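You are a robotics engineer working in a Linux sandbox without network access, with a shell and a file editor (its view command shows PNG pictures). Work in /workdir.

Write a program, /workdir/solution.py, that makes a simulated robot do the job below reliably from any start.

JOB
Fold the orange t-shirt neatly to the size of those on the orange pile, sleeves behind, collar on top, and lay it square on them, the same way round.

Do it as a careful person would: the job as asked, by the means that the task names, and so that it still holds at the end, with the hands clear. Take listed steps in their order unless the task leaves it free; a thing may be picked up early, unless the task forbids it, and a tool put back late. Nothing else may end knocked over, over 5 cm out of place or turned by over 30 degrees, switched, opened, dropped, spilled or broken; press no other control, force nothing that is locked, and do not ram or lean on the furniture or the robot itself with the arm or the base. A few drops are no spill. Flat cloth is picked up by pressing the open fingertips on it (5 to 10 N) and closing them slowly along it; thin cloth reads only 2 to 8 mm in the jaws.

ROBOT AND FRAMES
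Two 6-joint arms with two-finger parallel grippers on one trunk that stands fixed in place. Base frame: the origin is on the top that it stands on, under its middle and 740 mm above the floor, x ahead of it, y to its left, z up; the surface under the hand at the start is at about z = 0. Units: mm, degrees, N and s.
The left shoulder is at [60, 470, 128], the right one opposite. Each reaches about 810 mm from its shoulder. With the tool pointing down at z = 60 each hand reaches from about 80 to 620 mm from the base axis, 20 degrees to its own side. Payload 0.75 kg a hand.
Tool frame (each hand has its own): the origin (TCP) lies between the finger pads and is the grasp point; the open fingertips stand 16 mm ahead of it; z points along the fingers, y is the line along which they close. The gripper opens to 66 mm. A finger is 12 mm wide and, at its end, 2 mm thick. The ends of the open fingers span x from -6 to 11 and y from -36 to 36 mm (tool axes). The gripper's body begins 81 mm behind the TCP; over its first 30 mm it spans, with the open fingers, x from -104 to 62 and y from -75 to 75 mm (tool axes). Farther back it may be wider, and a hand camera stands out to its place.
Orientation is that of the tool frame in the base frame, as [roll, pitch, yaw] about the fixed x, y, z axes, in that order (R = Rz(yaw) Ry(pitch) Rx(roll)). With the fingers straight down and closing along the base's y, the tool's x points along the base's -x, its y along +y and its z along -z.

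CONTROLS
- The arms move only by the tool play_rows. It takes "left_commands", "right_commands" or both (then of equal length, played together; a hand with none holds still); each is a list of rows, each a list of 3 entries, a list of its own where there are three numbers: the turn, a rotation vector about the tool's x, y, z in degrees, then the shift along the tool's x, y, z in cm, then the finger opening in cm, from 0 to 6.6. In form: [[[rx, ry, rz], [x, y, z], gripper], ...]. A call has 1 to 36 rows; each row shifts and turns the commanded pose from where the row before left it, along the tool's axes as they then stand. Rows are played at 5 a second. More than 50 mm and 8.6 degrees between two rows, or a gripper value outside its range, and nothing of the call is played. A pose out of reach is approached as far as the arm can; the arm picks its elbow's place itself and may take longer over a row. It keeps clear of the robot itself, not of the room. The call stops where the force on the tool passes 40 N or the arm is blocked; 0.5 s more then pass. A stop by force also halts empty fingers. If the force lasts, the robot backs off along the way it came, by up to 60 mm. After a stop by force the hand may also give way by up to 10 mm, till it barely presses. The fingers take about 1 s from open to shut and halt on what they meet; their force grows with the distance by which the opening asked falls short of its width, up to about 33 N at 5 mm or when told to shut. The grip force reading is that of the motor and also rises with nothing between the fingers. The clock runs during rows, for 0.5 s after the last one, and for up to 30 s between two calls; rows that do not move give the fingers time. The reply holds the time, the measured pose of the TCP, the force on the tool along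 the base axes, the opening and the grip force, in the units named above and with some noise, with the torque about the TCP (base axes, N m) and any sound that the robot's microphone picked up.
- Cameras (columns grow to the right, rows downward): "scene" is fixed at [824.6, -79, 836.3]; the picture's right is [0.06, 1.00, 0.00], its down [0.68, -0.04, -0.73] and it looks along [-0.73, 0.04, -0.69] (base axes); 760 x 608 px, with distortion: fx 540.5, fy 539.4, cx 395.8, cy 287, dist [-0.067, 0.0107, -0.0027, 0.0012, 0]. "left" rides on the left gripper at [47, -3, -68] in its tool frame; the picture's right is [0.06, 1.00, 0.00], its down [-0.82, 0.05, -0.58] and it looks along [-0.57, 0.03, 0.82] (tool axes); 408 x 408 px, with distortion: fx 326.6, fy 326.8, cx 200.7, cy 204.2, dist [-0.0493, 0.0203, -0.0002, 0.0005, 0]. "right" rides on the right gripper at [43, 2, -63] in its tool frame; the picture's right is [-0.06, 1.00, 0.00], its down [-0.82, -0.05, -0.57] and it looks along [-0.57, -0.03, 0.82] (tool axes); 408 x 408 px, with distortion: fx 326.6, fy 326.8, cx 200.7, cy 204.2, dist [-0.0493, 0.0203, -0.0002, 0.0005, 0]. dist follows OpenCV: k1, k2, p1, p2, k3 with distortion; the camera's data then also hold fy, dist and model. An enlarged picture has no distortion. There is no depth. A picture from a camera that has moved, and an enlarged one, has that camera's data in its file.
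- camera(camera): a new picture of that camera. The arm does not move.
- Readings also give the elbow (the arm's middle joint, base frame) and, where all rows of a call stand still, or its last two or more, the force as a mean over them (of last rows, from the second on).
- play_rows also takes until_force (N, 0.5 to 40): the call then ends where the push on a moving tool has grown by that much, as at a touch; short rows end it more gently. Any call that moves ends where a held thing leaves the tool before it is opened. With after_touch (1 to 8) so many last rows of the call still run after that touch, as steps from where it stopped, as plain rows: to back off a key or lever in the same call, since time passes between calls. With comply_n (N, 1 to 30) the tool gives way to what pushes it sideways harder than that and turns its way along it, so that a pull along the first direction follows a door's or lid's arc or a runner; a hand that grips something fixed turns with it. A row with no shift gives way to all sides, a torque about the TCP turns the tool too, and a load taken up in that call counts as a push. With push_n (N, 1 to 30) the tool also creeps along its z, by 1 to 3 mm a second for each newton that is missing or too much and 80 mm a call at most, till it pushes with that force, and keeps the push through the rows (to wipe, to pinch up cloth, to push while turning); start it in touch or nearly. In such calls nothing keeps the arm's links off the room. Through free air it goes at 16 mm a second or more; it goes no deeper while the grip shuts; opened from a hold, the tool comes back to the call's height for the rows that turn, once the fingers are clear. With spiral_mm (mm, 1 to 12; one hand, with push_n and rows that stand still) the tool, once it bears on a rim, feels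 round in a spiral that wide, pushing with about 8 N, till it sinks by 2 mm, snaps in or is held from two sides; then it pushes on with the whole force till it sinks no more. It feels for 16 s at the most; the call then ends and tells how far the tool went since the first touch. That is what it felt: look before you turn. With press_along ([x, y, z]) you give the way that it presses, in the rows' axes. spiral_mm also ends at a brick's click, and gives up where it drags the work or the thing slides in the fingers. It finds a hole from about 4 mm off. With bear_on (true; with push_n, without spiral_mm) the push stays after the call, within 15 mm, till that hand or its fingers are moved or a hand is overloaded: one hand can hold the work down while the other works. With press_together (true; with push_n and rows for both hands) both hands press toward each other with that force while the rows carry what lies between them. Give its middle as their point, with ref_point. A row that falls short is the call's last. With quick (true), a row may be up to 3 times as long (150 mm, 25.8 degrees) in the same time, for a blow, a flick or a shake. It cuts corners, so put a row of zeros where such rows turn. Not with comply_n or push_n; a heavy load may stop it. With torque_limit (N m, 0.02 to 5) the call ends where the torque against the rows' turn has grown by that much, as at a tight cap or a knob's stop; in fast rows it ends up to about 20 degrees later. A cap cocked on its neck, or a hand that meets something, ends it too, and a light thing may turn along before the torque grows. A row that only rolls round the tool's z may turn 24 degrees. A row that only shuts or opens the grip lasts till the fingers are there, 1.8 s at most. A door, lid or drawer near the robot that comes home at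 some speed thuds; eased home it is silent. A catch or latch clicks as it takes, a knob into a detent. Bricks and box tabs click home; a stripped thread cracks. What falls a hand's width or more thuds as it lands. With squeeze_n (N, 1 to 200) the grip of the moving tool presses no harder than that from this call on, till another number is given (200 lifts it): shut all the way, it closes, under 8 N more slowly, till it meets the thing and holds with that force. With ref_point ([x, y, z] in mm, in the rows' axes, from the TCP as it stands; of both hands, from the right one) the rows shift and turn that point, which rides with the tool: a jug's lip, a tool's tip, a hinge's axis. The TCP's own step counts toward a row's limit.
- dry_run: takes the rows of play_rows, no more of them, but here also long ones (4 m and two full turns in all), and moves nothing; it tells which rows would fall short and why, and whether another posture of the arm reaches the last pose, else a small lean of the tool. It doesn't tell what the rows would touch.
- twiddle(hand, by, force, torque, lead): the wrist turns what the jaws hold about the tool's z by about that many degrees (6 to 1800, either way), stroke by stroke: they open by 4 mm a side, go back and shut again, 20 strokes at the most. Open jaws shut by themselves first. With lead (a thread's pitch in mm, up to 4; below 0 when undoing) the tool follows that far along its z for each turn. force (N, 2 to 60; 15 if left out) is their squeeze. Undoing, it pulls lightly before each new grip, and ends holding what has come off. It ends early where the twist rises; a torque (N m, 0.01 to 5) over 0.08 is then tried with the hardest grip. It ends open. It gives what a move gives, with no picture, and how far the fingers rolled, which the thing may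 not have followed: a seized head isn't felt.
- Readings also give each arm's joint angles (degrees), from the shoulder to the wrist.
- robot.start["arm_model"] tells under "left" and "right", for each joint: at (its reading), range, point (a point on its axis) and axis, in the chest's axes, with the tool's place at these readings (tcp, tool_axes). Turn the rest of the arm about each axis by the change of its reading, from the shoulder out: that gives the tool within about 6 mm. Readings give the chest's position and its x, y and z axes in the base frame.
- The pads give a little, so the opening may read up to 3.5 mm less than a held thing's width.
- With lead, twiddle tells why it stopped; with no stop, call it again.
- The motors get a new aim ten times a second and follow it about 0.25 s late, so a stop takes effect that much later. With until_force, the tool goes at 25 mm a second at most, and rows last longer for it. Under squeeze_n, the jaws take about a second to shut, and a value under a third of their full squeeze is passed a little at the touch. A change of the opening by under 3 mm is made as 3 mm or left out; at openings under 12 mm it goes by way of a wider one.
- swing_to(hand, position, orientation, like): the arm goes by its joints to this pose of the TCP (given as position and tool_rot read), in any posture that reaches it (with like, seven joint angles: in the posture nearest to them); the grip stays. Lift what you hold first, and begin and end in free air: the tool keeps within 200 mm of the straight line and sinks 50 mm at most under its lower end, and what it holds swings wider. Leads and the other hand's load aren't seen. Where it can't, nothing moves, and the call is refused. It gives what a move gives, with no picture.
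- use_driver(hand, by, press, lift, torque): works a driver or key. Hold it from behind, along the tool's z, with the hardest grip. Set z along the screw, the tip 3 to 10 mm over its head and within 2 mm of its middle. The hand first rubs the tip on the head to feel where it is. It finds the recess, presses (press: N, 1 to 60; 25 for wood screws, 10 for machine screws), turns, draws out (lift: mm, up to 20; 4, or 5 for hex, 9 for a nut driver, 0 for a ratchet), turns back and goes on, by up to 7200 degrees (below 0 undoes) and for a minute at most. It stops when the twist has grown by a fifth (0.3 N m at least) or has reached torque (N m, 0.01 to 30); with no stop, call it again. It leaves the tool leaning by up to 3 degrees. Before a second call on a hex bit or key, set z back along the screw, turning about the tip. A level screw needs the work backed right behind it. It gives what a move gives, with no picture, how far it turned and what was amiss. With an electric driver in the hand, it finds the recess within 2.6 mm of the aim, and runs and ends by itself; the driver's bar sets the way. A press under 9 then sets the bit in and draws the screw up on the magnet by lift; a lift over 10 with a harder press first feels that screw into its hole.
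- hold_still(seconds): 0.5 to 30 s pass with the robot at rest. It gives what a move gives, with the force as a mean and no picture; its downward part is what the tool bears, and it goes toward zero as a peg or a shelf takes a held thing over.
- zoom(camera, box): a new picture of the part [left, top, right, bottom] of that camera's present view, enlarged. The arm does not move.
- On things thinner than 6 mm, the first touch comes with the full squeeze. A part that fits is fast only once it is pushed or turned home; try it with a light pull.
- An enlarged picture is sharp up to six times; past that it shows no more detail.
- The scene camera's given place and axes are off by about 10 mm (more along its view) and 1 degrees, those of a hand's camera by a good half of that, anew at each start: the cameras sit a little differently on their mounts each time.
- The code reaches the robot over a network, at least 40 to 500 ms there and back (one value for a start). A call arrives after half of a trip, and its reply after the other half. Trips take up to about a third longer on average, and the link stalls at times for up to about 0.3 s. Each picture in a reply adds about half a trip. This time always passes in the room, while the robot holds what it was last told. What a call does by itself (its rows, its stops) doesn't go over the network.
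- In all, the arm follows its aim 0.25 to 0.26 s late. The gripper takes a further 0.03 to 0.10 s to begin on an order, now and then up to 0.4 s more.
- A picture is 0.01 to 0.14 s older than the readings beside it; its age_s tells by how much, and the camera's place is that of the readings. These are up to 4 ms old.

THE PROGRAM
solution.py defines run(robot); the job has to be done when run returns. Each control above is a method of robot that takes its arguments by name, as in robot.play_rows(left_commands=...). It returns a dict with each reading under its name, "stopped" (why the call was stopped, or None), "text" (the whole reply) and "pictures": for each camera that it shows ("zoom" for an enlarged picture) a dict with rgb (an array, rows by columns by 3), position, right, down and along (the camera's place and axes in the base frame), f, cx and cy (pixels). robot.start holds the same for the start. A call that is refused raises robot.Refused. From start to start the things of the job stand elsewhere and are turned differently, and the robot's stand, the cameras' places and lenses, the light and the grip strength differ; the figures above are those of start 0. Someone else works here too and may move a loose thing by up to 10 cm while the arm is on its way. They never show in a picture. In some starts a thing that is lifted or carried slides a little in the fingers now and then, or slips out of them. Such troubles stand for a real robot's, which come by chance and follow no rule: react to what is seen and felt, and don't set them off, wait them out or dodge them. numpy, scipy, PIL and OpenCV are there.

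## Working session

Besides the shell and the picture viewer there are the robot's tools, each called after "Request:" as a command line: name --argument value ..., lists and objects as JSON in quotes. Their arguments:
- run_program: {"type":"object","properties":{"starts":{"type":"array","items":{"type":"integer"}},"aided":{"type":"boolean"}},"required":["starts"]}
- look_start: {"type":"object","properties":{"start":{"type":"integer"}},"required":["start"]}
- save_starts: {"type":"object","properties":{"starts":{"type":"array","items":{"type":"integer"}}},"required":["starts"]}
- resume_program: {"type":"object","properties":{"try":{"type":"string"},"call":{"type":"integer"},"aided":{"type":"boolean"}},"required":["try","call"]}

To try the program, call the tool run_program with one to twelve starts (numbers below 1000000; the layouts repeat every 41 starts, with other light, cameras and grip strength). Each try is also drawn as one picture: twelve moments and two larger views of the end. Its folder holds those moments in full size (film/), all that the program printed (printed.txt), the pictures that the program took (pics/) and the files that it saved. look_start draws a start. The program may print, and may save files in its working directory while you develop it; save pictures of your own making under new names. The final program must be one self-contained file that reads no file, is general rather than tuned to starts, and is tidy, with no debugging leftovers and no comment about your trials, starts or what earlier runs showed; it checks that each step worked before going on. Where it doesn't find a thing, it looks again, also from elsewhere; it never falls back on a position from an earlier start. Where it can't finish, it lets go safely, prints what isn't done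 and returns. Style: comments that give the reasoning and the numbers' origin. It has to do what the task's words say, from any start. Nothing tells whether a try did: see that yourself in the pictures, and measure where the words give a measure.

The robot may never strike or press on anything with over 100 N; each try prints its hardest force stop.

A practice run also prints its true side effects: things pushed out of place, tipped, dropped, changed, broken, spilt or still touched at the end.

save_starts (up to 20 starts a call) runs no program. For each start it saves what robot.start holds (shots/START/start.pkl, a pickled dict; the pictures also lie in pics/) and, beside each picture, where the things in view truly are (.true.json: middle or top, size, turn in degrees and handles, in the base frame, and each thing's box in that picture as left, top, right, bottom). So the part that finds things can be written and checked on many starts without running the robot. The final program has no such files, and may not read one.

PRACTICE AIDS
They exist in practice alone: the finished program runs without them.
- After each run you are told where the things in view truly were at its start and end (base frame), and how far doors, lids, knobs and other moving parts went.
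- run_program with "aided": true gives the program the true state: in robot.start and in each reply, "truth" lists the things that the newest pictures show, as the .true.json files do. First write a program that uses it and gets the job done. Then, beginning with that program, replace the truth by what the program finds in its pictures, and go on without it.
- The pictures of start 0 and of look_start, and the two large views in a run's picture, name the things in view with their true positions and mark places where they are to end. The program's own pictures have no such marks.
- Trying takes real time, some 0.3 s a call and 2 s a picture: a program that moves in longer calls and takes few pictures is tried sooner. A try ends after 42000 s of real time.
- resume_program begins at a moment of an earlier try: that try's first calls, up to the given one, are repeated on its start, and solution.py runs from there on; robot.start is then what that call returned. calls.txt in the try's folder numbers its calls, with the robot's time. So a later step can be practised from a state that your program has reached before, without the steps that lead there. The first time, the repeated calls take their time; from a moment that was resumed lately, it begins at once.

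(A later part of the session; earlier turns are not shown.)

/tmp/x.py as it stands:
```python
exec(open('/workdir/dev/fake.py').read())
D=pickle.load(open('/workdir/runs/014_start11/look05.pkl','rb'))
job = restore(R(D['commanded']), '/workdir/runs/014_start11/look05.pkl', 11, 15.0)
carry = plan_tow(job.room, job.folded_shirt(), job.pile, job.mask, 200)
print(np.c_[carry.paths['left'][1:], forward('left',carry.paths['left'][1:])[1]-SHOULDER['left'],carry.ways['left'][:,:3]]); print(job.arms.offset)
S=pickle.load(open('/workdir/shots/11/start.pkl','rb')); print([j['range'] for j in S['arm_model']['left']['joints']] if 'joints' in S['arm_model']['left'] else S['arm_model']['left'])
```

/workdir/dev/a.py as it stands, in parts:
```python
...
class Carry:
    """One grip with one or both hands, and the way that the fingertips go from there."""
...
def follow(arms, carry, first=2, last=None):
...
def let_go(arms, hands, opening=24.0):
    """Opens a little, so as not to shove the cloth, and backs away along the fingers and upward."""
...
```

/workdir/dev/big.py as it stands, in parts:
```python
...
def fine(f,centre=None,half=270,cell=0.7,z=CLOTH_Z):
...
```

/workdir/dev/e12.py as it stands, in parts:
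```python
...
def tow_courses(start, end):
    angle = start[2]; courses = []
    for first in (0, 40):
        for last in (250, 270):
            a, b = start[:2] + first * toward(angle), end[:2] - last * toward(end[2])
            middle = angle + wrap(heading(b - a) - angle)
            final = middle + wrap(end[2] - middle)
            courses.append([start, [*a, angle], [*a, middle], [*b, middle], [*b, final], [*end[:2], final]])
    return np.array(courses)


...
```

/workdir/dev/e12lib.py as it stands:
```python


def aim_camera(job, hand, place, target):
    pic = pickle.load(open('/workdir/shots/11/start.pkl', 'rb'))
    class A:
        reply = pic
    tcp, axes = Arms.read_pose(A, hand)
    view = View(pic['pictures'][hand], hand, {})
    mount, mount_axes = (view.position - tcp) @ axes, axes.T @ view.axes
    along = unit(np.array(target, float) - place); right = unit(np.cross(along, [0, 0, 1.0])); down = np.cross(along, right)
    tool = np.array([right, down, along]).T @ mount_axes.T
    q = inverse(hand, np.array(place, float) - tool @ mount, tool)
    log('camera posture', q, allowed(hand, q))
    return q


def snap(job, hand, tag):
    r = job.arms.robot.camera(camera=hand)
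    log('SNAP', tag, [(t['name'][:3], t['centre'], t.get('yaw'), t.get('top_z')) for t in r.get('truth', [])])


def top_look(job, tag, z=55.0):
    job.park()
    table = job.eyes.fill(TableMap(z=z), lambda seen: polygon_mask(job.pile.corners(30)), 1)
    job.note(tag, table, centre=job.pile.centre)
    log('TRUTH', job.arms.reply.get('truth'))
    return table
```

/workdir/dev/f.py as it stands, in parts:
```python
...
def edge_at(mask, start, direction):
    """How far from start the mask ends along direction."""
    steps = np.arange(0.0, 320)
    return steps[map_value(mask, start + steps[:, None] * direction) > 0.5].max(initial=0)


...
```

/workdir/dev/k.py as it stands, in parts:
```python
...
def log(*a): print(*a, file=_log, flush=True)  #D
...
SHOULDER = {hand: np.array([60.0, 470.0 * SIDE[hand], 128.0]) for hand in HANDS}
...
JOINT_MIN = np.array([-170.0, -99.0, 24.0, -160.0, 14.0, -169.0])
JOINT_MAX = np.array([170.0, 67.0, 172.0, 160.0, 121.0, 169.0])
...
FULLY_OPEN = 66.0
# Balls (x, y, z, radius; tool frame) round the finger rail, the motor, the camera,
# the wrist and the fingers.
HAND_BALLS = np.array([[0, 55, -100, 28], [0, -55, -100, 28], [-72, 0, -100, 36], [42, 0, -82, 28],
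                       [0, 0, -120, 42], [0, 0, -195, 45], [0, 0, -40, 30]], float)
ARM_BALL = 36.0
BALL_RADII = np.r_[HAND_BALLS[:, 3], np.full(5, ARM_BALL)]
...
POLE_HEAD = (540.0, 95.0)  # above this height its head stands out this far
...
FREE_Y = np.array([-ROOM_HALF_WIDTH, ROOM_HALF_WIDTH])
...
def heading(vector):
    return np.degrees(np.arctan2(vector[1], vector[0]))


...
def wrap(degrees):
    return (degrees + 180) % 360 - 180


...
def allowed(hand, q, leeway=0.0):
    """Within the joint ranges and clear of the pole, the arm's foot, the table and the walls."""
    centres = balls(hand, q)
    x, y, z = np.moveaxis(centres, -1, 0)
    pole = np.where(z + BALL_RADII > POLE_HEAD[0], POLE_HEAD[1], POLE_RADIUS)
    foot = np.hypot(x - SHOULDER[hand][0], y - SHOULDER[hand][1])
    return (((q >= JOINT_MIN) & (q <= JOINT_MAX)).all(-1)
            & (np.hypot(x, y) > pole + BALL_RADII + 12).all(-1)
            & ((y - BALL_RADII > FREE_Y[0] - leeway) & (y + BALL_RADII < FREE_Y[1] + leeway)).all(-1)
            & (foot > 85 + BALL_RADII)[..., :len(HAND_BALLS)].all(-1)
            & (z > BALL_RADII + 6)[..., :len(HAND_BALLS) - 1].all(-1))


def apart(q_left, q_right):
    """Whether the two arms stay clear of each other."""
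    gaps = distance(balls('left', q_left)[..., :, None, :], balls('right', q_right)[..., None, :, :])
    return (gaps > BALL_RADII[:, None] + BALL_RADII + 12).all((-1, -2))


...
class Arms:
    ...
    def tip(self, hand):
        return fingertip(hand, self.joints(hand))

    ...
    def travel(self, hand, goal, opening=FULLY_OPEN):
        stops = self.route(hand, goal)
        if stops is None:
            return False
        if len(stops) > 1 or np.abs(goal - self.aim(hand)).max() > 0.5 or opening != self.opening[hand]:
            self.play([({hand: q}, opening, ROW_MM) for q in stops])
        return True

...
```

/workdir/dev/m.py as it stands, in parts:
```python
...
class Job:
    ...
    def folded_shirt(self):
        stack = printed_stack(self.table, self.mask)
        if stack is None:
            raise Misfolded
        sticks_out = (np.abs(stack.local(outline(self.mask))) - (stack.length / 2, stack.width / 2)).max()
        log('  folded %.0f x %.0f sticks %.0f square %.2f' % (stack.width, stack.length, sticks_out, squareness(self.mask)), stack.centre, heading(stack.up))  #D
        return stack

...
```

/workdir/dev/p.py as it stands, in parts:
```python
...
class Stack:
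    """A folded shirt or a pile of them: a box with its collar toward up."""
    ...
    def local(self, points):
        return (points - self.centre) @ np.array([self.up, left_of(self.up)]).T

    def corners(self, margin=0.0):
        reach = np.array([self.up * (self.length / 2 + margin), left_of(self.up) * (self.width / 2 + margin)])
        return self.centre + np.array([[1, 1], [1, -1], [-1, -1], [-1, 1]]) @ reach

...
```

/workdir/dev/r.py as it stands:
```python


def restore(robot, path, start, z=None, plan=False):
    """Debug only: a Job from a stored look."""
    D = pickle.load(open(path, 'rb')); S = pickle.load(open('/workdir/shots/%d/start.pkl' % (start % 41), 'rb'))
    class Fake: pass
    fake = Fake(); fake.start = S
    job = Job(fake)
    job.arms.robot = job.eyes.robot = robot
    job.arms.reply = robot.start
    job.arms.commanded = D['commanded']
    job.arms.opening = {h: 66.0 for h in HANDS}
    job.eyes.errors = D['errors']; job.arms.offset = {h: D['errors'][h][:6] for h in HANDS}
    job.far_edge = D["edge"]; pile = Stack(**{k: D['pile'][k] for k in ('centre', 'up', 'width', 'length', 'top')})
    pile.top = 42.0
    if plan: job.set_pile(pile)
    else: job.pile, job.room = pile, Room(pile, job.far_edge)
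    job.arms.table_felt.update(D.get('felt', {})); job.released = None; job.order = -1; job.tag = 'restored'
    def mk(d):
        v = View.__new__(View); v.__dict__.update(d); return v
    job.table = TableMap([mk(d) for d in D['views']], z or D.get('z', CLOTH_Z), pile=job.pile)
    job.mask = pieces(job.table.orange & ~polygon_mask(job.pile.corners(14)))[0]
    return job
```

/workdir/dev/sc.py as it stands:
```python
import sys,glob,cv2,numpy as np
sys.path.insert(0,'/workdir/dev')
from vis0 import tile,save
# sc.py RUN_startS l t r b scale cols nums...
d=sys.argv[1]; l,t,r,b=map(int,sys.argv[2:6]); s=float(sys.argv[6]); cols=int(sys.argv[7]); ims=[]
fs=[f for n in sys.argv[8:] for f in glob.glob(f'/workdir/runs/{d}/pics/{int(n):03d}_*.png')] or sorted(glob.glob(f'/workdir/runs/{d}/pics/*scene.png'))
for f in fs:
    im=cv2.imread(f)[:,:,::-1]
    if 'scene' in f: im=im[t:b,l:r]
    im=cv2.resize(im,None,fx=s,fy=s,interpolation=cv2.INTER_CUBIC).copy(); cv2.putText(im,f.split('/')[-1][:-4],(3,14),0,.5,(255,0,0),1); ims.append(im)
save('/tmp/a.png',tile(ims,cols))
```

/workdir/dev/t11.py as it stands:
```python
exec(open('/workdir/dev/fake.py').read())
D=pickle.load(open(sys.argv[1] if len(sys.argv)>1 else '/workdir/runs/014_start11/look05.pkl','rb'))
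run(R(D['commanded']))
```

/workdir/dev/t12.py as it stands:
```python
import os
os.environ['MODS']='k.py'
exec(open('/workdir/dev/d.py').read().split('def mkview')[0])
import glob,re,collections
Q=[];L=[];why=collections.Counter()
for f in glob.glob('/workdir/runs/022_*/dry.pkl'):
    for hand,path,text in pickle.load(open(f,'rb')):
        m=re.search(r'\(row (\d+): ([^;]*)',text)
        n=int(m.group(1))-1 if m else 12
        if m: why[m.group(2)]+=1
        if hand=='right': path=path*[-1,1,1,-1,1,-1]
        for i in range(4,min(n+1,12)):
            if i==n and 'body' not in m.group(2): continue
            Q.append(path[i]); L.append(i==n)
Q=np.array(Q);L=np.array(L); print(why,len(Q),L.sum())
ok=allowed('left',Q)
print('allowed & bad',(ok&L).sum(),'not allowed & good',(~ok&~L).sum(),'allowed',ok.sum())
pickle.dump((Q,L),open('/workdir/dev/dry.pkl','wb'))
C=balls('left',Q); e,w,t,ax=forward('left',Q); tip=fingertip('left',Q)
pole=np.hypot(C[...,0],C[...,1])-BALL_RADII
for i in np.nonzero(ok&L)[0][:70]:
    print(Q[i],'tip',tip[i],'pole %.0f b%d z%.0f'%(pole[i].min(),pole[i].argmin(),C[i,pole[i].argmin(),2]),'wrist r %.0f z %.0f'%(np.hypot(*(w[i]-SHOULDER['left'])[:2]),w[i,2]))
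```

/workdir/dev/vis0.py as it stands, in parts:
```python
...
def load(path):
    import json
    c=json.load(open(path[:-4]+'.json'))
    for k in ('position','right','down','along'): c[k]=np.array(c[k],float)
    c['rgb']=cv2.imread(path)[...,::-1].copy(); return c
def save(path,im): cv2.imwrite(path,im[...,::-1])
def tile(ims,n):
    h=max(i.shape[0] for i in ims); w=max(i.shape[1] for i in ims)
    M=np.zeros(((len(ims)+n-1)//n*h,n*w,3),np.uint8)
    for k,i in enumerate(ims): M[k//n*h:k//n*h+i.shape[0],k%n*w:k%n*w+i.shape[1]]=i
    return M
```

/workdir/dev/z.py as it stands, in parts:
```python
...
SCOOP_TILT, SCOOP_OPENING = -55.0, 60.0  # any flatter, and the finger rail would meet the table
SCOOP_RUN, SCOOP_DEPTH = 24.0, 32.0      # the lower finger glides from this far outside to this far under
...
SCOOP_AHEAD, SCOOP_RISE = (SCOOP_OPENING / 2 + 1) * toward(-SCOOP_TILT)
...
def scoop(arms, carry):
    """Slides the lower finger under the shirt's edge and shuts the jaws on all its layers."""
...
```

View /tmp/a.png

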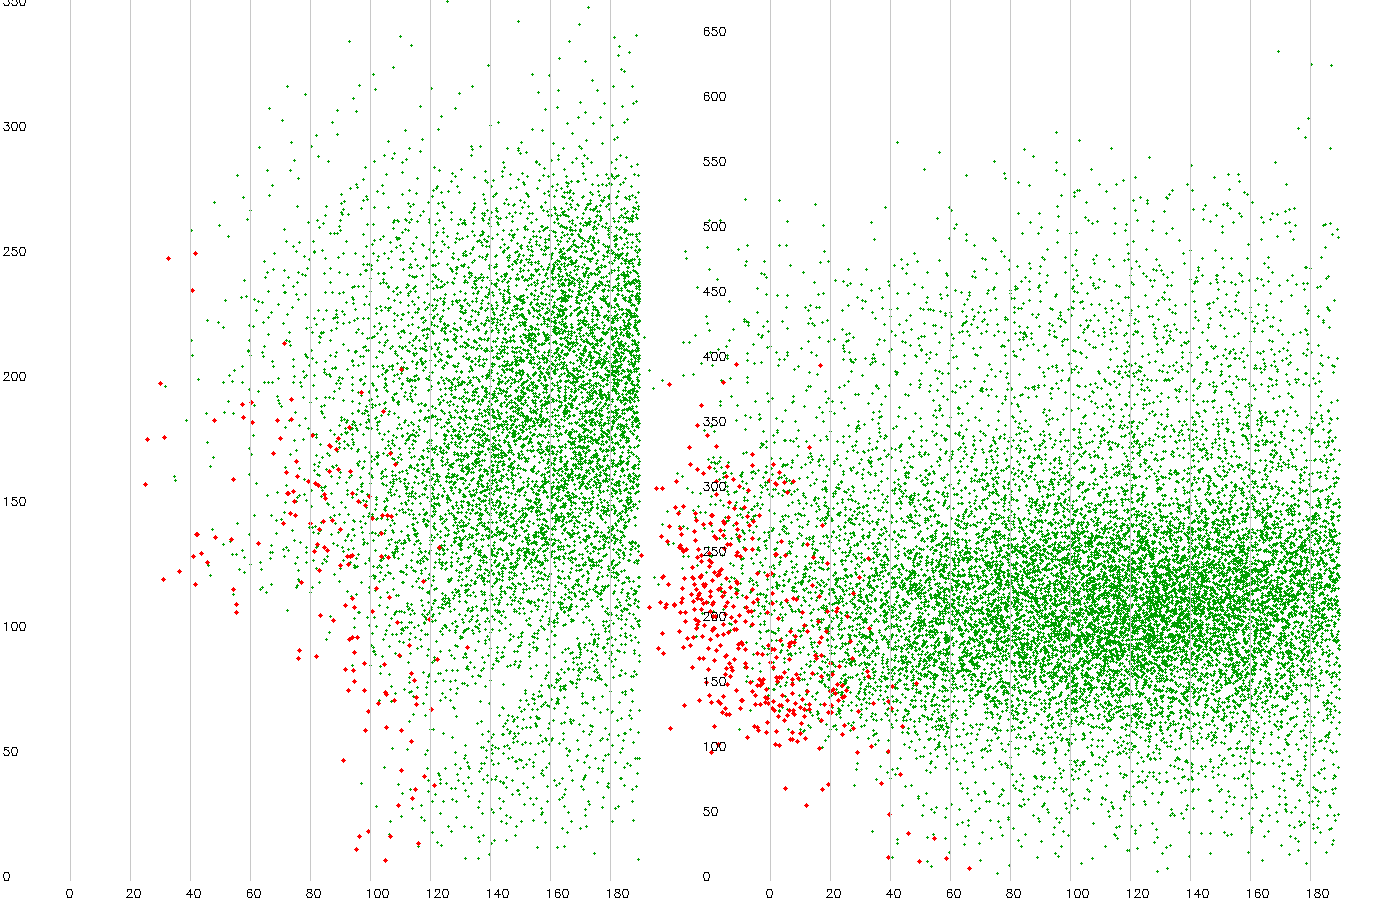

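```bash
cd /workdir/dev; python - <<'E'
s=open('k.py').read()
s=s.replace("""# Balls (x, y, z, radius; tool frame) round the finger rail, the motor, the camera,
# the wrist and the fingers.
HAND_BALLS = np.array([[0, 55, -100, 28], [0, -55, -100, 28], [-72, 0, -100, 36], [42, 0, -82, 28],
                       [0, 0, -120, 42], [0, 0, -195, 45], [0, 0, -40, 30]], float)""",
"""# Balls (x, y, z, radius; tool frame) round the finger rail, the motor, the camera,
# the wrist, the fingers and their tips.
HAND_BALLS = np.array([[0, 55, -100, 28], [0, -55, -100, 28], [-72, 0, -100, 36], [42, 0, -82, 28],
                       [0, 0, -120, 42], [0, 0, -195, 45], [0, 0, -40, 30], [0, 0, 4, 24]], float)""")
old=s[s.index("    pole = np.where(z + BALL_RADII"):s.index("def apart(")]
new='''    # By height, how far from the pole's axis and from its own the robot keeps an arm, as dry_run tells.
    pole = np.where(z + BALL_RADII > POLE_HEAD[0], POLE_HEAD[1] + 12, np.interp(z, [40, 100, 220], [72, 56, 42]))
    foot = np.interp(z, [200, 260], [125, 90])
    off_foot = np.hypot(x - SHOULDER[hand][0], y - SHOULDER[hand][1]) > foot + BALL_RADII - leeway
    return (((q >= JOINT_MIN) & (q <= JOINT_MAX)).all(-1)
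            & (np.hypot(x, y) > pole + BALL_RADII - leeway / 2).all(-1)
            & ((y - BALL_RADII > FREE_Y[0] - leeway) & (y + BALL_RADII < FREE_Y[1] + leeway)).all(-1)
            & off_foot[..., :len(HAND_BALLS)].all(-1)
            & (z > BALL_RADII + 6)[..., :len(HAND_BALLS) - 2].all(-1))


'''
s=s.replace(old,new)
open('k.py','w').write(s)
E
python t12.py | head -12
sed -i 's/for last in (250, 270)/for last in (200, 220, 240)/' e12.py; ./build.sh k.py v.py c.py y.py p.py s.py a.py g.py f.py z.py m.py r.py e12lib.py e12.py; OMP_NUM_THREADS=1 python /tmp/x.py | head -30
```

```text
Counter({"the arm would meet the robot's body": 550}) 31415 550
allowed & bad 1 not allowed & good 4388 allowed 26478
[-140.3    7.7  138.6   31.1   79.2   98.3] tip [ 25.  296.2  34.1] pole 235 b3 z102 wrist r 265 z 168
2118 ../solution.py
[[ -53.1    9.5  142.5 -122.    35.6   61.   149.3 -199.1   21.1  206.3   94.2   25.4]
 [ -59.7   15.   132.7 -124.8   30.4   57.6  149.2 -255.1   21.1  206.1   38.2   25.4]
 [ -64.3    8.8  132.8 -114.2   17.7   40.3  126.4 -262.2   52.3  194.6   47.7   36. ]
 [ -60.9    3.7  140.5 -115.8   20.6   44.8  123.7 -222.2   52.3  192.    87.7   36. ]
 [ -56.4   -1.5  147.6 -113.9   23.8   46.7  121.  -182.3   52.3  189.3  127.6   36. ]
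 [ -50.3   -6.8  154.2 -108.5   27.4   46.5  118.4 -142.3   52.3  186.6  167.6   36. ]
 [ -37.1  -13.1  156.5  -84.3   38.2   32.7  134.5 -101.9   65.   183.9  207.5   49.4]
 [ -31.2  -24.   155.9  -58.6   43.3    9.7  133.   -80.6   98.   181.2  247.5   64. ]
 [ -13.7  -14.2  150.6  -49.5   65.4   20.5  185.6  -45.3   88.3  178.5  287.5   64. ]
 [  -4.8   -4.6  143.   -38.5   82.    24.8  233.7  -19.4   79.5  175.9  327.4   75.2]
 [   1.1   -9.6  145.2  -44.2   77.3   37.1  218.6    4.2   91.5  204.4  326.9   80.5]
 [   1.3  -11.1  144.4  -48.    72.6   43.3  218.9    4.8  100.2  232.4  321.4   83.8]
 [  -3.3   -2.   134.1  -44.9   76.3   45.1  271.2  -15.7  100.9  259.   311.2   84.6]
 [   4.    -1.4  129.1  -40.4   83.4   46.3  288.7   20.3  118.2  276.4  347.2  101.8]
 [  10.4    0.9  123.6  -36.8   89.1   48.4  306.2   56.3  129.2  293.9  383.2  112.9]
 [  15.9    4.2  117.5  -33.7   94.    50.5  323.7   92.3  137.5  311.4  419.2  121.1]
 [  16.4    7.1  109.5  -25.3   96.5   48.8  349.5  102.5  156.   328.9  455.2  122. ]
 [  14.4   13.2  100.   -14.4  100.8   46.6  389.5  100.2  160.2  346.3  491.1  116. ]
 [  11.1   30.4   87.4   -1.2  109.5   48.1  459.7   90.3   89.3  363.8  527.1   72. ]]
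{'left': array([-0. , -0.3, -0.2,  1.1,  2. , -0.2]), 'right': array([-0.1, -0.5, -0.2,  1.6,  0.2, -2. ])}
{'at': [50.59, 10.94, 0.0, 66.9, 0.07, 103.32, 50.3], 'range': [[-175.0, 175.0], [-104.0, 70.0], [0.0, 0.0], [2.0, 178.0], [-175.0, 175.0], [-105.0, 126.0], [-175.0, 175.0]], 'point': [[60.0, 470.0, -48.0], [60.0, 470.0, 0.0], [60.0, 470.0, 0.0], [133.3, 380.8, 283.3], [257.4, 229.8, 325.4], [319.5, 154.2, 346.4], [318.0, 155.8, 241.7]], 'axis': [[0.0, 0.0, -1.0], [0.7726, 0.6349, 0.0], [0.0, 0.0, 0.0], [0.7726, 0.6349, 0.0], [-0.6207, 0.7553, -0.2105], [0.7728, 0.6347, -0.0012], [0.0139, -0.015, 0.9998]], 'slides': [False, False, False, False, False, False, False], 'tcp': [316.8, 157.2, 146.7], 'tool_axes': [[-0.9999, 0.0044, 0.0132], [0.0046, 0.9999, 0.0149], [-0.0131, 0.015, -0.9998]]}
```

Request:
resume_program --try "014_start11" --call 255 --aided true

```text
start 11: the program ran to its end; ended at 581 s after 37 calls; force stops 0; side effects: none; picture: runs/023_start11/film.png
truly, at the start (base frame, mm): orange t-shirt middle [423.0, -30.0, 28.0], its own corners (two of the hem, then the upper outer ends) [[484.0, -54.0, 2.0], [464.0, 36.0, 2.0], [437.0, 66.0, 1.0], [459.0, -116.0, 1.0]], the middle of its top edge [326.0, 0.0, 2.0], 21% lying open; folded orange t-shirt middle [316.0, 475.0, 31.0], turned 63.0 degrees; folded orange t-shirt middle [323.0, 476.0, 10.0], turned 61.0 degrees
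truly, at the end (base frame, mm): orange t-shirt middle [324.0, 464.0, 60.0], its own corners (two of the hem, then the upper outer ends) [[241.0, 441.0, 59.0], [287.0, 521.0, 71.0], [376.0, 555.0, 52.0], [274.0, 414.0, 58.0]], the middle of its top edge [252.0, 496.0, 43.0], 25% lying open
```

```bash
cd /workdir/runs/023_start11; grep "SNAP\|TRUTH\|grip" log.txt | cut -c1-330; ls pics | grep png; cd /workdir/dev; python sc.py 023_start11 0 0 760 608 1.0 4 $(ls ../runs/023_start11/pics | grep "png" | cut -c1-3 | grep -v "^000" | sort -u)
```

```text
grip [-20.4 -56.8] [-20.  -67.1]
SNAP start [('ora', [178.0, 280.0, 37.0], None, 106.0), ('fol', [316.0, 475.0, 31.0], 63.0, None), ('fol', [323.0, 476.0, 10.0], 61.0, None)]
SNAP 12 [('ora', [203.0, 280.0, 38.0], None, 107.0), ('fol', [316.0, 475.0, 31.0], 63.0, None), ('fol', [323.0, 476.0, 10.0], 61.0, None)]
SNAP 13 [('ora', [228.0, 276.0, 39.0], None, 109.0), ('fol', [316.0, 475.0, 31.0], 63.0, None), ('fol', [323.0, 476.0, 10.0], 61.0, None)]
SNAP 14 [('ora', [251.0, 306.0, 48.0], None, 125.0), ('fol', [316.0, 475.0, 31.0], 63.0, None), ('fol', [323.0, 476.0, 10.0], 61.0, None)]
SNAP 15 [('ora', [271.0, 341.0, 54.0], None, 135.0), ('fol', [316.0, 475.0, 31.0], 63.0, None), ('fol', [323.0, 476.0, 10.0], 61.0, None)]
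SNAP 16 [('ora', [289.0, 375.0, 60.0], None, 142.0), ('fol', [316.0, 475.0, 31.0], 63.0, None), ('fol', [323.0, 476.0, 10.0], 61.0, None)]
SNAP 17 [('ora', [301.0, 403.0, 66.0], None, 146.0), ('fol', [316.0, 475.0, 31.0], 63.0, None), ('fol', [323.0, 476.0, 10.0], 61.0, None)]
SNAP 18 [('ora', [315.0, 434.0, 70.0], None, 142.0), ('fol', [321.0, 487.0, 31.0], 65.0, None), ('fol', [323.0, 478.0, 10.0], 61.0, None)]
SNAP 19 [('ora', [324.0, 465.0, 62.0], None, 100.0), ('fol', [323.0, 492.0, 31.0], 65.0, None), ('fol', [324.0, 479.0, 10.0], 61.0, None)]
SNAP free [('ora', [324.0, 464.0, 60.0], None, 94.0), ('fol', [323.0, 492.0, 31.0], 65.0, None), ('fol', [324.0, 479.0, 10.0], 61.0, None)]
TRUTH [{'name': 'orange t-shirt', 'centre': [324.0, 464.0, 60.0], 'corners': [[184.0, 452.0, 45.0], [345.0, 334.0, 65.0], [444.0, 489.0, 60.0], [299.0, 566.0, 56.0]], 'top_z': 94.0, 'own_corners': [[241.0, 441.0, 59.0], [287.0, 521.0, 71.0], [376.0, 555.0, 52.0], [274.0, 414.0, 58.0]], 'lies_open': 0.25, 'neck': [252.0, 496.0, 4
316_right.png
318_right.png
320_right.png
322_right.png
324_right.png
326_right.png
328_right.png
330_right.png
332_right.png
335_right.png
340_left.png
```

View /tmp/a.png

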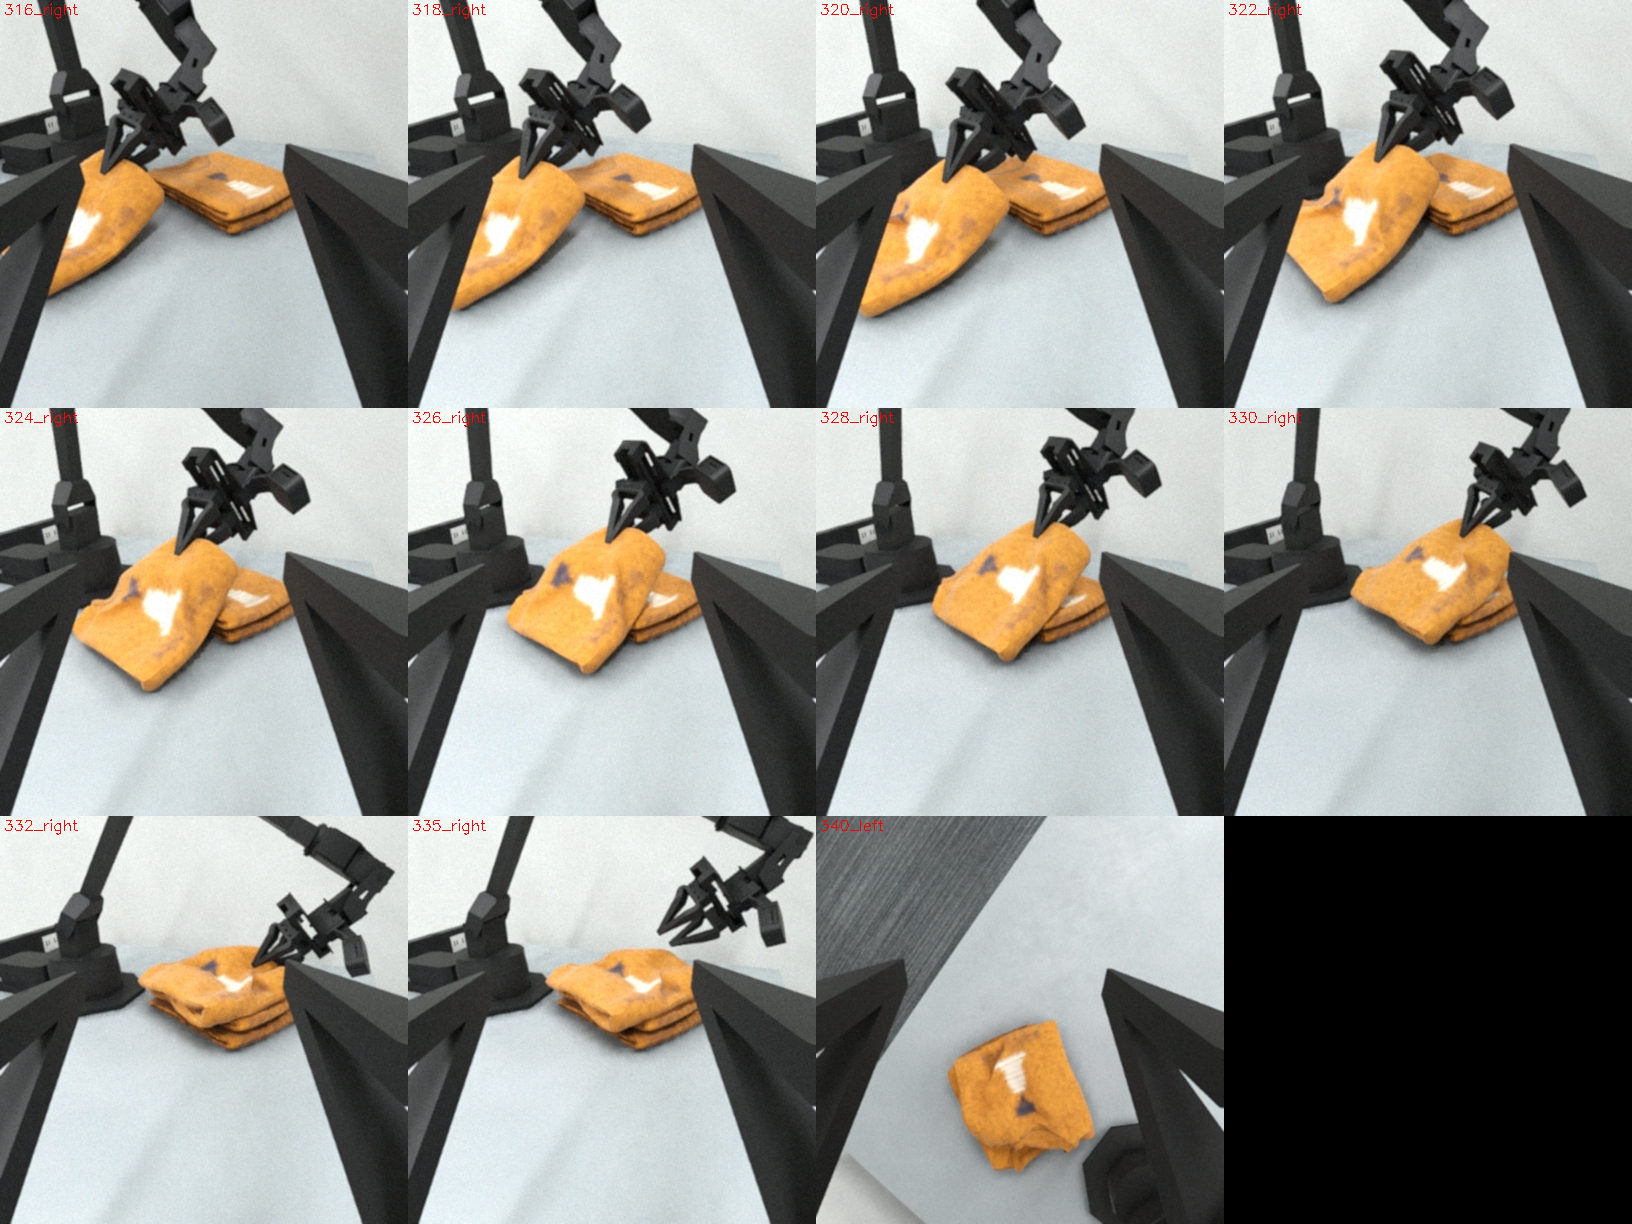

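```bash
cd /workdir/dev
cat > e14.py <<'E'


def run(robot):
    job = restore(robot, '/workdir/runs/014_start11/look05.pkl', 11, 15.0)
    arms, pile = job.arms, job.pile
    stack = job.folded_shirt()
    out = -stack.up
    edge = stack.centre + out * edge_at(job.mask, stack.centre, out)
    yaw = heading(out) - 90
    rows = [[*(edge + (step - SCOOP_AHEAD) * out), SCOOP_RISE, yaw, 0, SCOOP_TILT] for step in (SCOOP_RUN, -SCOOP_DEPTH)]
    grip = edge - 50 * out
    rows += [[*(grip + d * out), z, yaw, 0, tilt] for d, z, tilt in ((5, 80, -45), (0, 140, -35), (-15, 200, -20), (-15, 290, -5))]
    o2 = -pile.up; y2 = yaw + wrap(heading(o2) - heading(out))
    collar = pile.centre + pile.up * pile.length / 2
    rows += [[*(grip + collar) / 2 + [40, 0], 300, (yaw + y2) / 2, 0, -5]]
    rows += [[*(collar + d * o2), 42 + h, y2, 0, tilt] for d, h, tilt in ((-5, 250, -5), (5, 210, -10), (70, 180, -20), (125, 140, -30), (165, 90, -40), (200, 28, -48))]
    carry = Carry({'left': np.array(rows)}, SCOOP_OPENING, 22.0, (0,)); carry.floor = 0.0
    log(carry.ways, carry.paths, carry.strain)
    scoop(arms, carry)
    log('grip', stack.local(arms.tip('left')[:2]))
    log(arms.travel('right', aim_camera(job, 'right', [330, -360, 190], [190, 0, 130])))
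    for i in range(3, 7):
        follow(arms, carry, i, i + 1)
        snap(job, 'right', i)
    follow(arms, carry, 7, 9)
    log(arms.travel('right', aim_camera(job, 'right', [380, 30, 250], [290, 480, 150])))
    snap(job, 'right', 8)
    for i in range(9, 14):
        follow(arms, carry, i, i + 1)
        snap(job, 'right', i)
    let_go(arms, ['left'], 40.0)
    snap(job, 'right', 'free')
    top_look(job, 'final')
E
./build.sh k.py v.py c.py y.py p.py s.py a.py g.py f.py z.py m.py r.py e12lib.py e14.py
rm -f /tmp/log.txt; OMP_NUM_THREADS=1 python t11.py; cut -c1-200 /tmp/log.txt | grep -v "play\|glide"
```

```text
2106 ../solution.py
  folded 186 x 228 sticks 14 square 0.86 [186.  -18.9] 179.82961544509746
{'left': array([[ 307.2,  -19.3,   25.4,  -90.2,    0. ,  -55. ],
       [ 251.2,  -19.1,   25.4,  -90.2,    0. ,  -55. ],
       [ 256. ,  -19.2,   80. ,  -90.2,    0. ,  -45. ],
       [ 251. ,  -19.1,  140. ,  -90.2,    0. ,  -35. ],
       [ 236. ,  -19.1,  200. ,  -90.2,    0. ,  -20. ],
       [ 236. ,  -19.1,  290. ,  -90.2,    0. ,   -5. ],
       [ 273.8,  252.5,  300. , -103. ,    0. ,   -5. ],
       [ 212.1,  526.2,  292. , -115.9,    0. ,   -5. ],
       [ 221.1,  521.9,  252. , -115.9,    0. ,  -10. ],
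       [ 279.6,  493.5,  222. , -115.9,    0. ,  -20. ],
       [ 329.1,  469.4,  182. , -115.9,    0. ,  -30. ],
       [ 365. ,  452. ,  132. , -115.9,    0. ,  -40. ],
       [ 396.5,  436.7,   70. , -115.9,    0. ,  -48. ]])} {'left': array([[-44.5,  52.8,  44.7, -56.4,  99.6,  31.4],
       [-45.3,  63.9,  38.5, -53.1, 100.3,  35.5],
       [-51.2,  61.5,  42.3, -49.1, 103.1,  34.1],
       [-52.7,  52.2,  44.3, -42.3, 101.8,  31.3],
       [-55.4,  44.3,  43.1, -35.2, 102.4,  26.8],
       [-61.3,  36.2,  41.3, -22.8, 102.2,  22.2],
       [-65.1,  26.4,  39.5, -12.8,  97.5,  20.7],
       [-44.1,  -4.8,  78.8,  -2.7, 110.3,  58.1],
       [ 15.2, -32.5, 104.2,   3.5, 111.9, 132.4],
       [  9.7, -30.2, 111.2,   6.1, 107.1, 127. ],
       [ -2.2, -14. , 105.7,   8.2, 106.6, 114.8],
       [ -7.8,   2.7,  98. ,   9.4, 107.8, 108.7],
       [-10.7,  18.6,  90.1,  10.3, 110. , 105.3],
       [-12.4,  34.6,  80.4,  10.8, 111.8, 103.2]])} 0.2888100393434087
grip [-65.2  -0. ]
camera posture [  3.9  27.7 129.9  84.7 120.8  21.6] True
True
SNAP 3 []
SNAP 4 []
SNAP 5 []
SNAP 6 []
camera posture [ 49.6  46.5  70.6 130.   70.7  44.3] True
True
SNAP 8 []
SNAP 9 []
SNAP 10 []
SNAP 11 []
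SNAP 12 []
SNAP 13 []
SNAP free []
LOOK 1 final 1 t 51.400000000000006 []
TRUTH None
```

```bash
cd /workdir/dev; sed -i 's/edge = stack.centre + out \* edge_at(job.mask, stack.centre, out)/edge = stack.centre + out * (edge_at(job.mask, stack.centre, out) - 6)/' e14.py; ./build.sh k.py v.py c.py y.py p.py s.py a.py g.py f.py z.py m.py r.py e12lib.py e14.py
```

```text
2106 ../solution.py
```

Request:
resume_program --try "014_start11" --call 255 --aided true

```text
start 11: the program ran to its end; ended at 591 s after 40 calls; force stops 0; side effects: none; picture: runs/024_start11/film.png
truly, at the start (base frame, mm): orange t-shirt middle [423.0, -30.0, 28.0], its own corners (two of the hem, then the upper outer ends) [[484.0, -54.0, 2.0], [464.0, 36.0, 2.0], [437.0, 66.0, 1.0], [459.0, -116.0, 1.0]], the middle of its top edge [326.0, 0.0, 2.0], 21% lying open; folded orange t-shirt middle [316.0, 475.0, 31.0], turned 63.0 degrees; folded orange t-shirt middle [323.0, 476.0, 10.0], turned 61.0 degrees
truly, at the end (base frame, mm): orange t-shirt middle [363.0, 464.0, 64.0], its own corners (two of the hem, then the upper outer ends) [[292.0, 467.0, 43.0], [330.0, 513.0, 86.0], [400.0, 490.0, 43.0], [319.0, 434.0, 48.0]], the middle of its top edge [275.0, 547.0, 64.0], 24% lying open
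```

```bash
cd /workdir/runs; d=$(ls -d 024_*); grep "SNAP\|TRUTH\|grip\|TROUB" $d/log.txt | cut -c1-330; cd /workdir/dev; python sc.py $d 0 0 760 608 1.0 4 $(ls ../runs/$d/pics | grep "png" | cut -c1-3 | grep -v "^000" | sort -u)
```

```text
grip [-48.9   2.1]
SNAP 3 [('ora', [216.0, -14.0, 40.0], None, 98.0)]
SNAP 4 [('ora', [229.0, -13.0, 71.0], None, 146.0)]
SNAP 5 [('ora', [232.0, -15.0, 128.0], None, 215.0)]
SNAP 6 [('ora', [234.0, -20.0, 213.0], None, 306.0)]
SNAP 8 [('ora', [225.0, 535.0, 230.0], None, 318.0), ('fol', [316.0, 475.0, 31.0], 63.0, None), ('fol', [323.0, 476.0, 10.0], 61.0, None)]
SNAP 9 [('ora', [230.0, 532.0, 192.0], None, 280.0), ('fol', [316.0, 475.0, 31.0], 63.0, None), ('fol', [323.0, 476.0, 10.0], 61.0, None)]
SNAP 10 [('ora', [284.0, 502.0, 157.0], None, 245.0), ('fol', [316.0, 475.0, 31.0], 63.0, None), ('fol', [323.0, 476.0, 10.0], 61.0, None)]
SNAP 11 [('ora', [325.0, 482.0, 120.0], None, 203.0), ('fol', [316.0, 475.0, 31.0], 63.0, None), ('fol', [323.0, 476.0, 10.0], 61.0, None)]
SNAP 12 [('ora', [346.0, 471.0, 85.0], None, 151.0), ('fol', [316.0, 475.0, 31.0], 63.0, None), ('fol', [323.0, 476.0, 10.0], 61.0, None)]
SNAP 13 [('ora', [362.0, 464.0, 63.0], None, 102.0), ('fol', [316.0, 475.0, 31.0], 63.0, None), ('fol', [323.0, 476.0, 10.0], 61.0, None)]
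SNAP free [('ora', [361.0, 464.0, 67.0], None, 118.0), ('fol', [316.0, 475.0, 31.0], 63.0, None), ('fol', [323.0, 476.0, 10.0], 61.0, None)]
TRUTH [{'name': 'orange t-shirt', 'centre': [363.0, 464.0, 64.0], 'corners': [[231.0, 471.0, 44.0], [399.0, 356.0, 34.0], [469.0, 471.0, 38.0], [311.0, 588.0, 44.0]], 'top_z': 104.0, 'own_corners': [[292.0, 467.0, 43.0], [330.0, 513.0, 86.0], [400.0, 490.0, 43.0], [319.0, 434.0, 48.0]], 'lies_open': 0.24, 'neck': [275.0, 547.0, 
```

View /tmp/a.png

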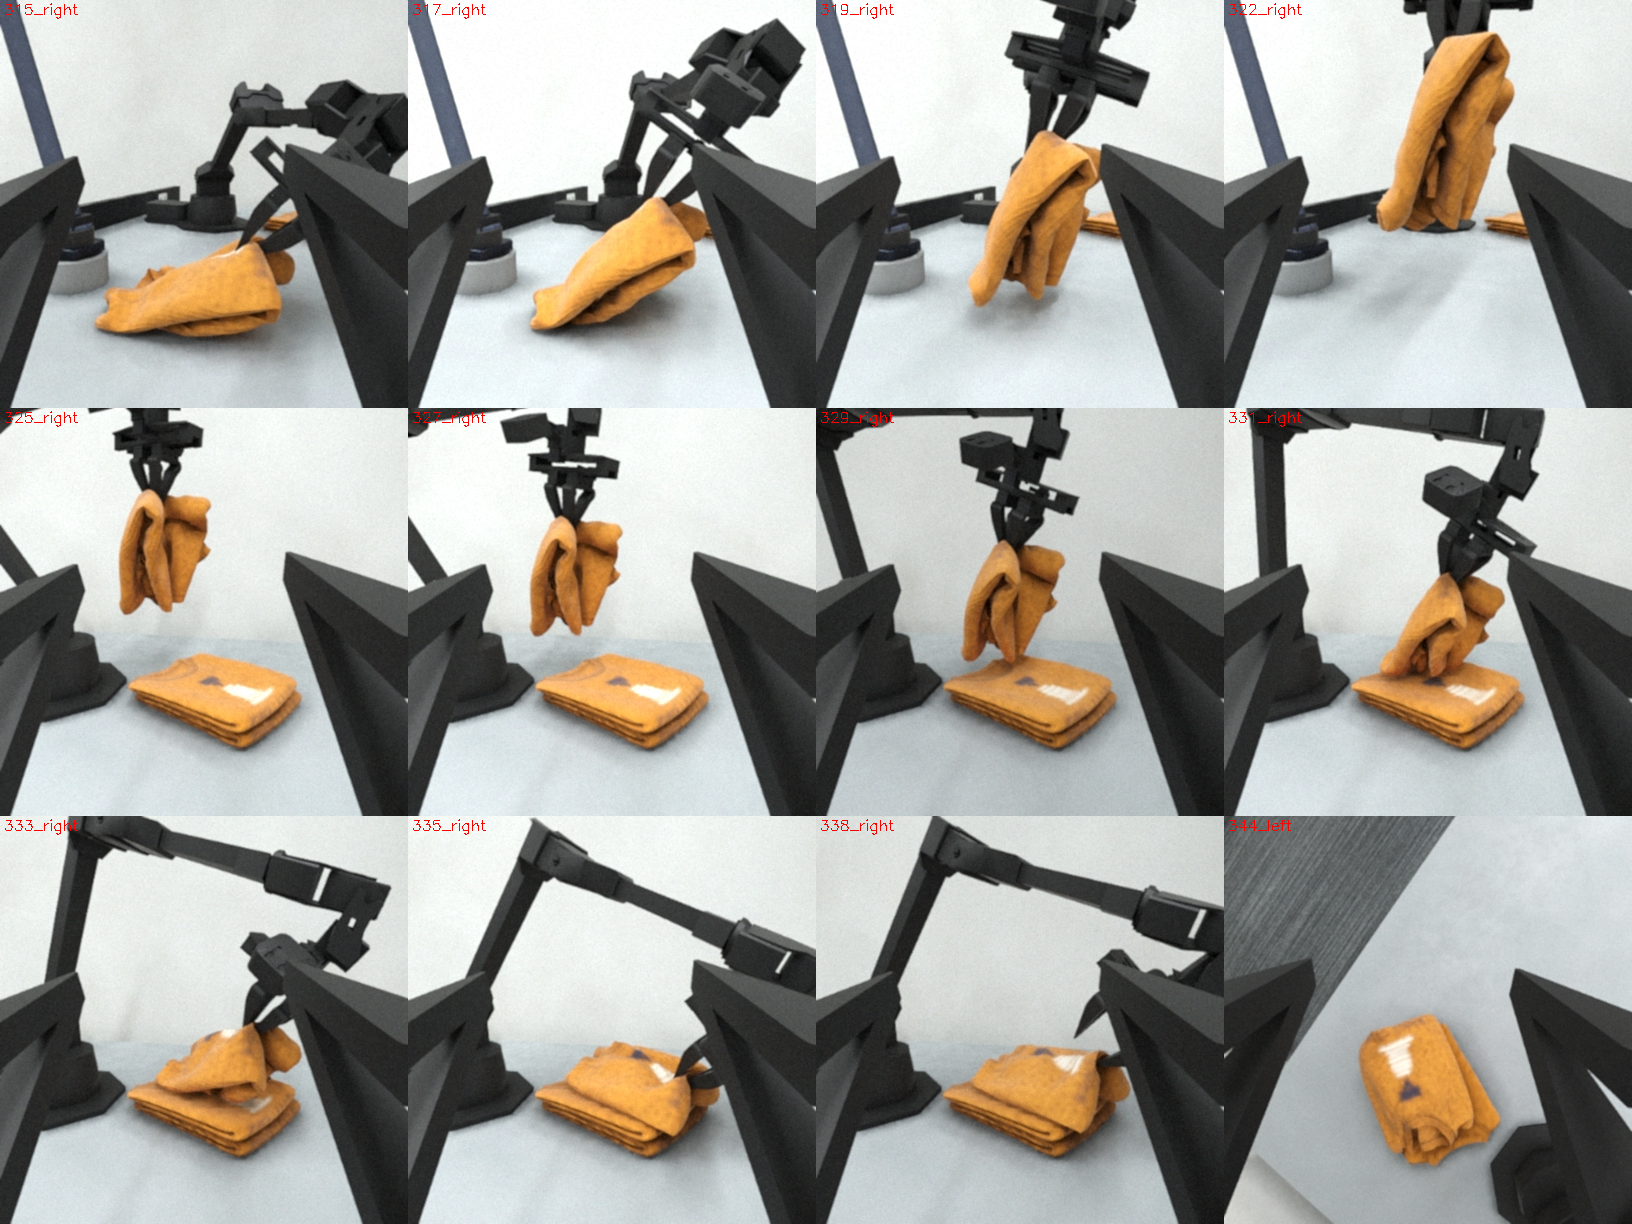

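```bash
cd /workdir/dev; cat > fin.py <<'E'
# fin.py cell half cols RUN_startS:look ... -> views centred on the pile (or the stored centre)
exec(open('/workdir/dev/big.py').read().split("if __name__=='__main__':\n    # big")[0])
cell,half,cols=float(sys.argv[1]),float(sys.argv[2]),int(sys.argv[3]); ims=[]
for a in sys.argv[4:]:
    d,ns=a.split(':')
    for n in ns.split(','):
        f=f'/workdir/runs/{d}/look{int(n):02d}.pkl'; D=pickle.load(open(f,'rb')); c=D.get('centre')
        im=fine(f,c,half,cell,D.get('z',15.))
        if c is not None:
            p=Stack(**{k:D['pile'][k] for k in ('centre','up','width','length','top')})
            cv2.polylines(im,[np.int32((im.shape[0]-1-(p.corners()-c+half)/cell)[:,::-1])],True,(0,0,255),1)
        ims.append(im)
save('/tmp/a.png',tile(ims,cols))
E
python fin.py 0.7 180 3 014_start11:5 023_start11:1 024_start11:1
```

```text
(no output)
```

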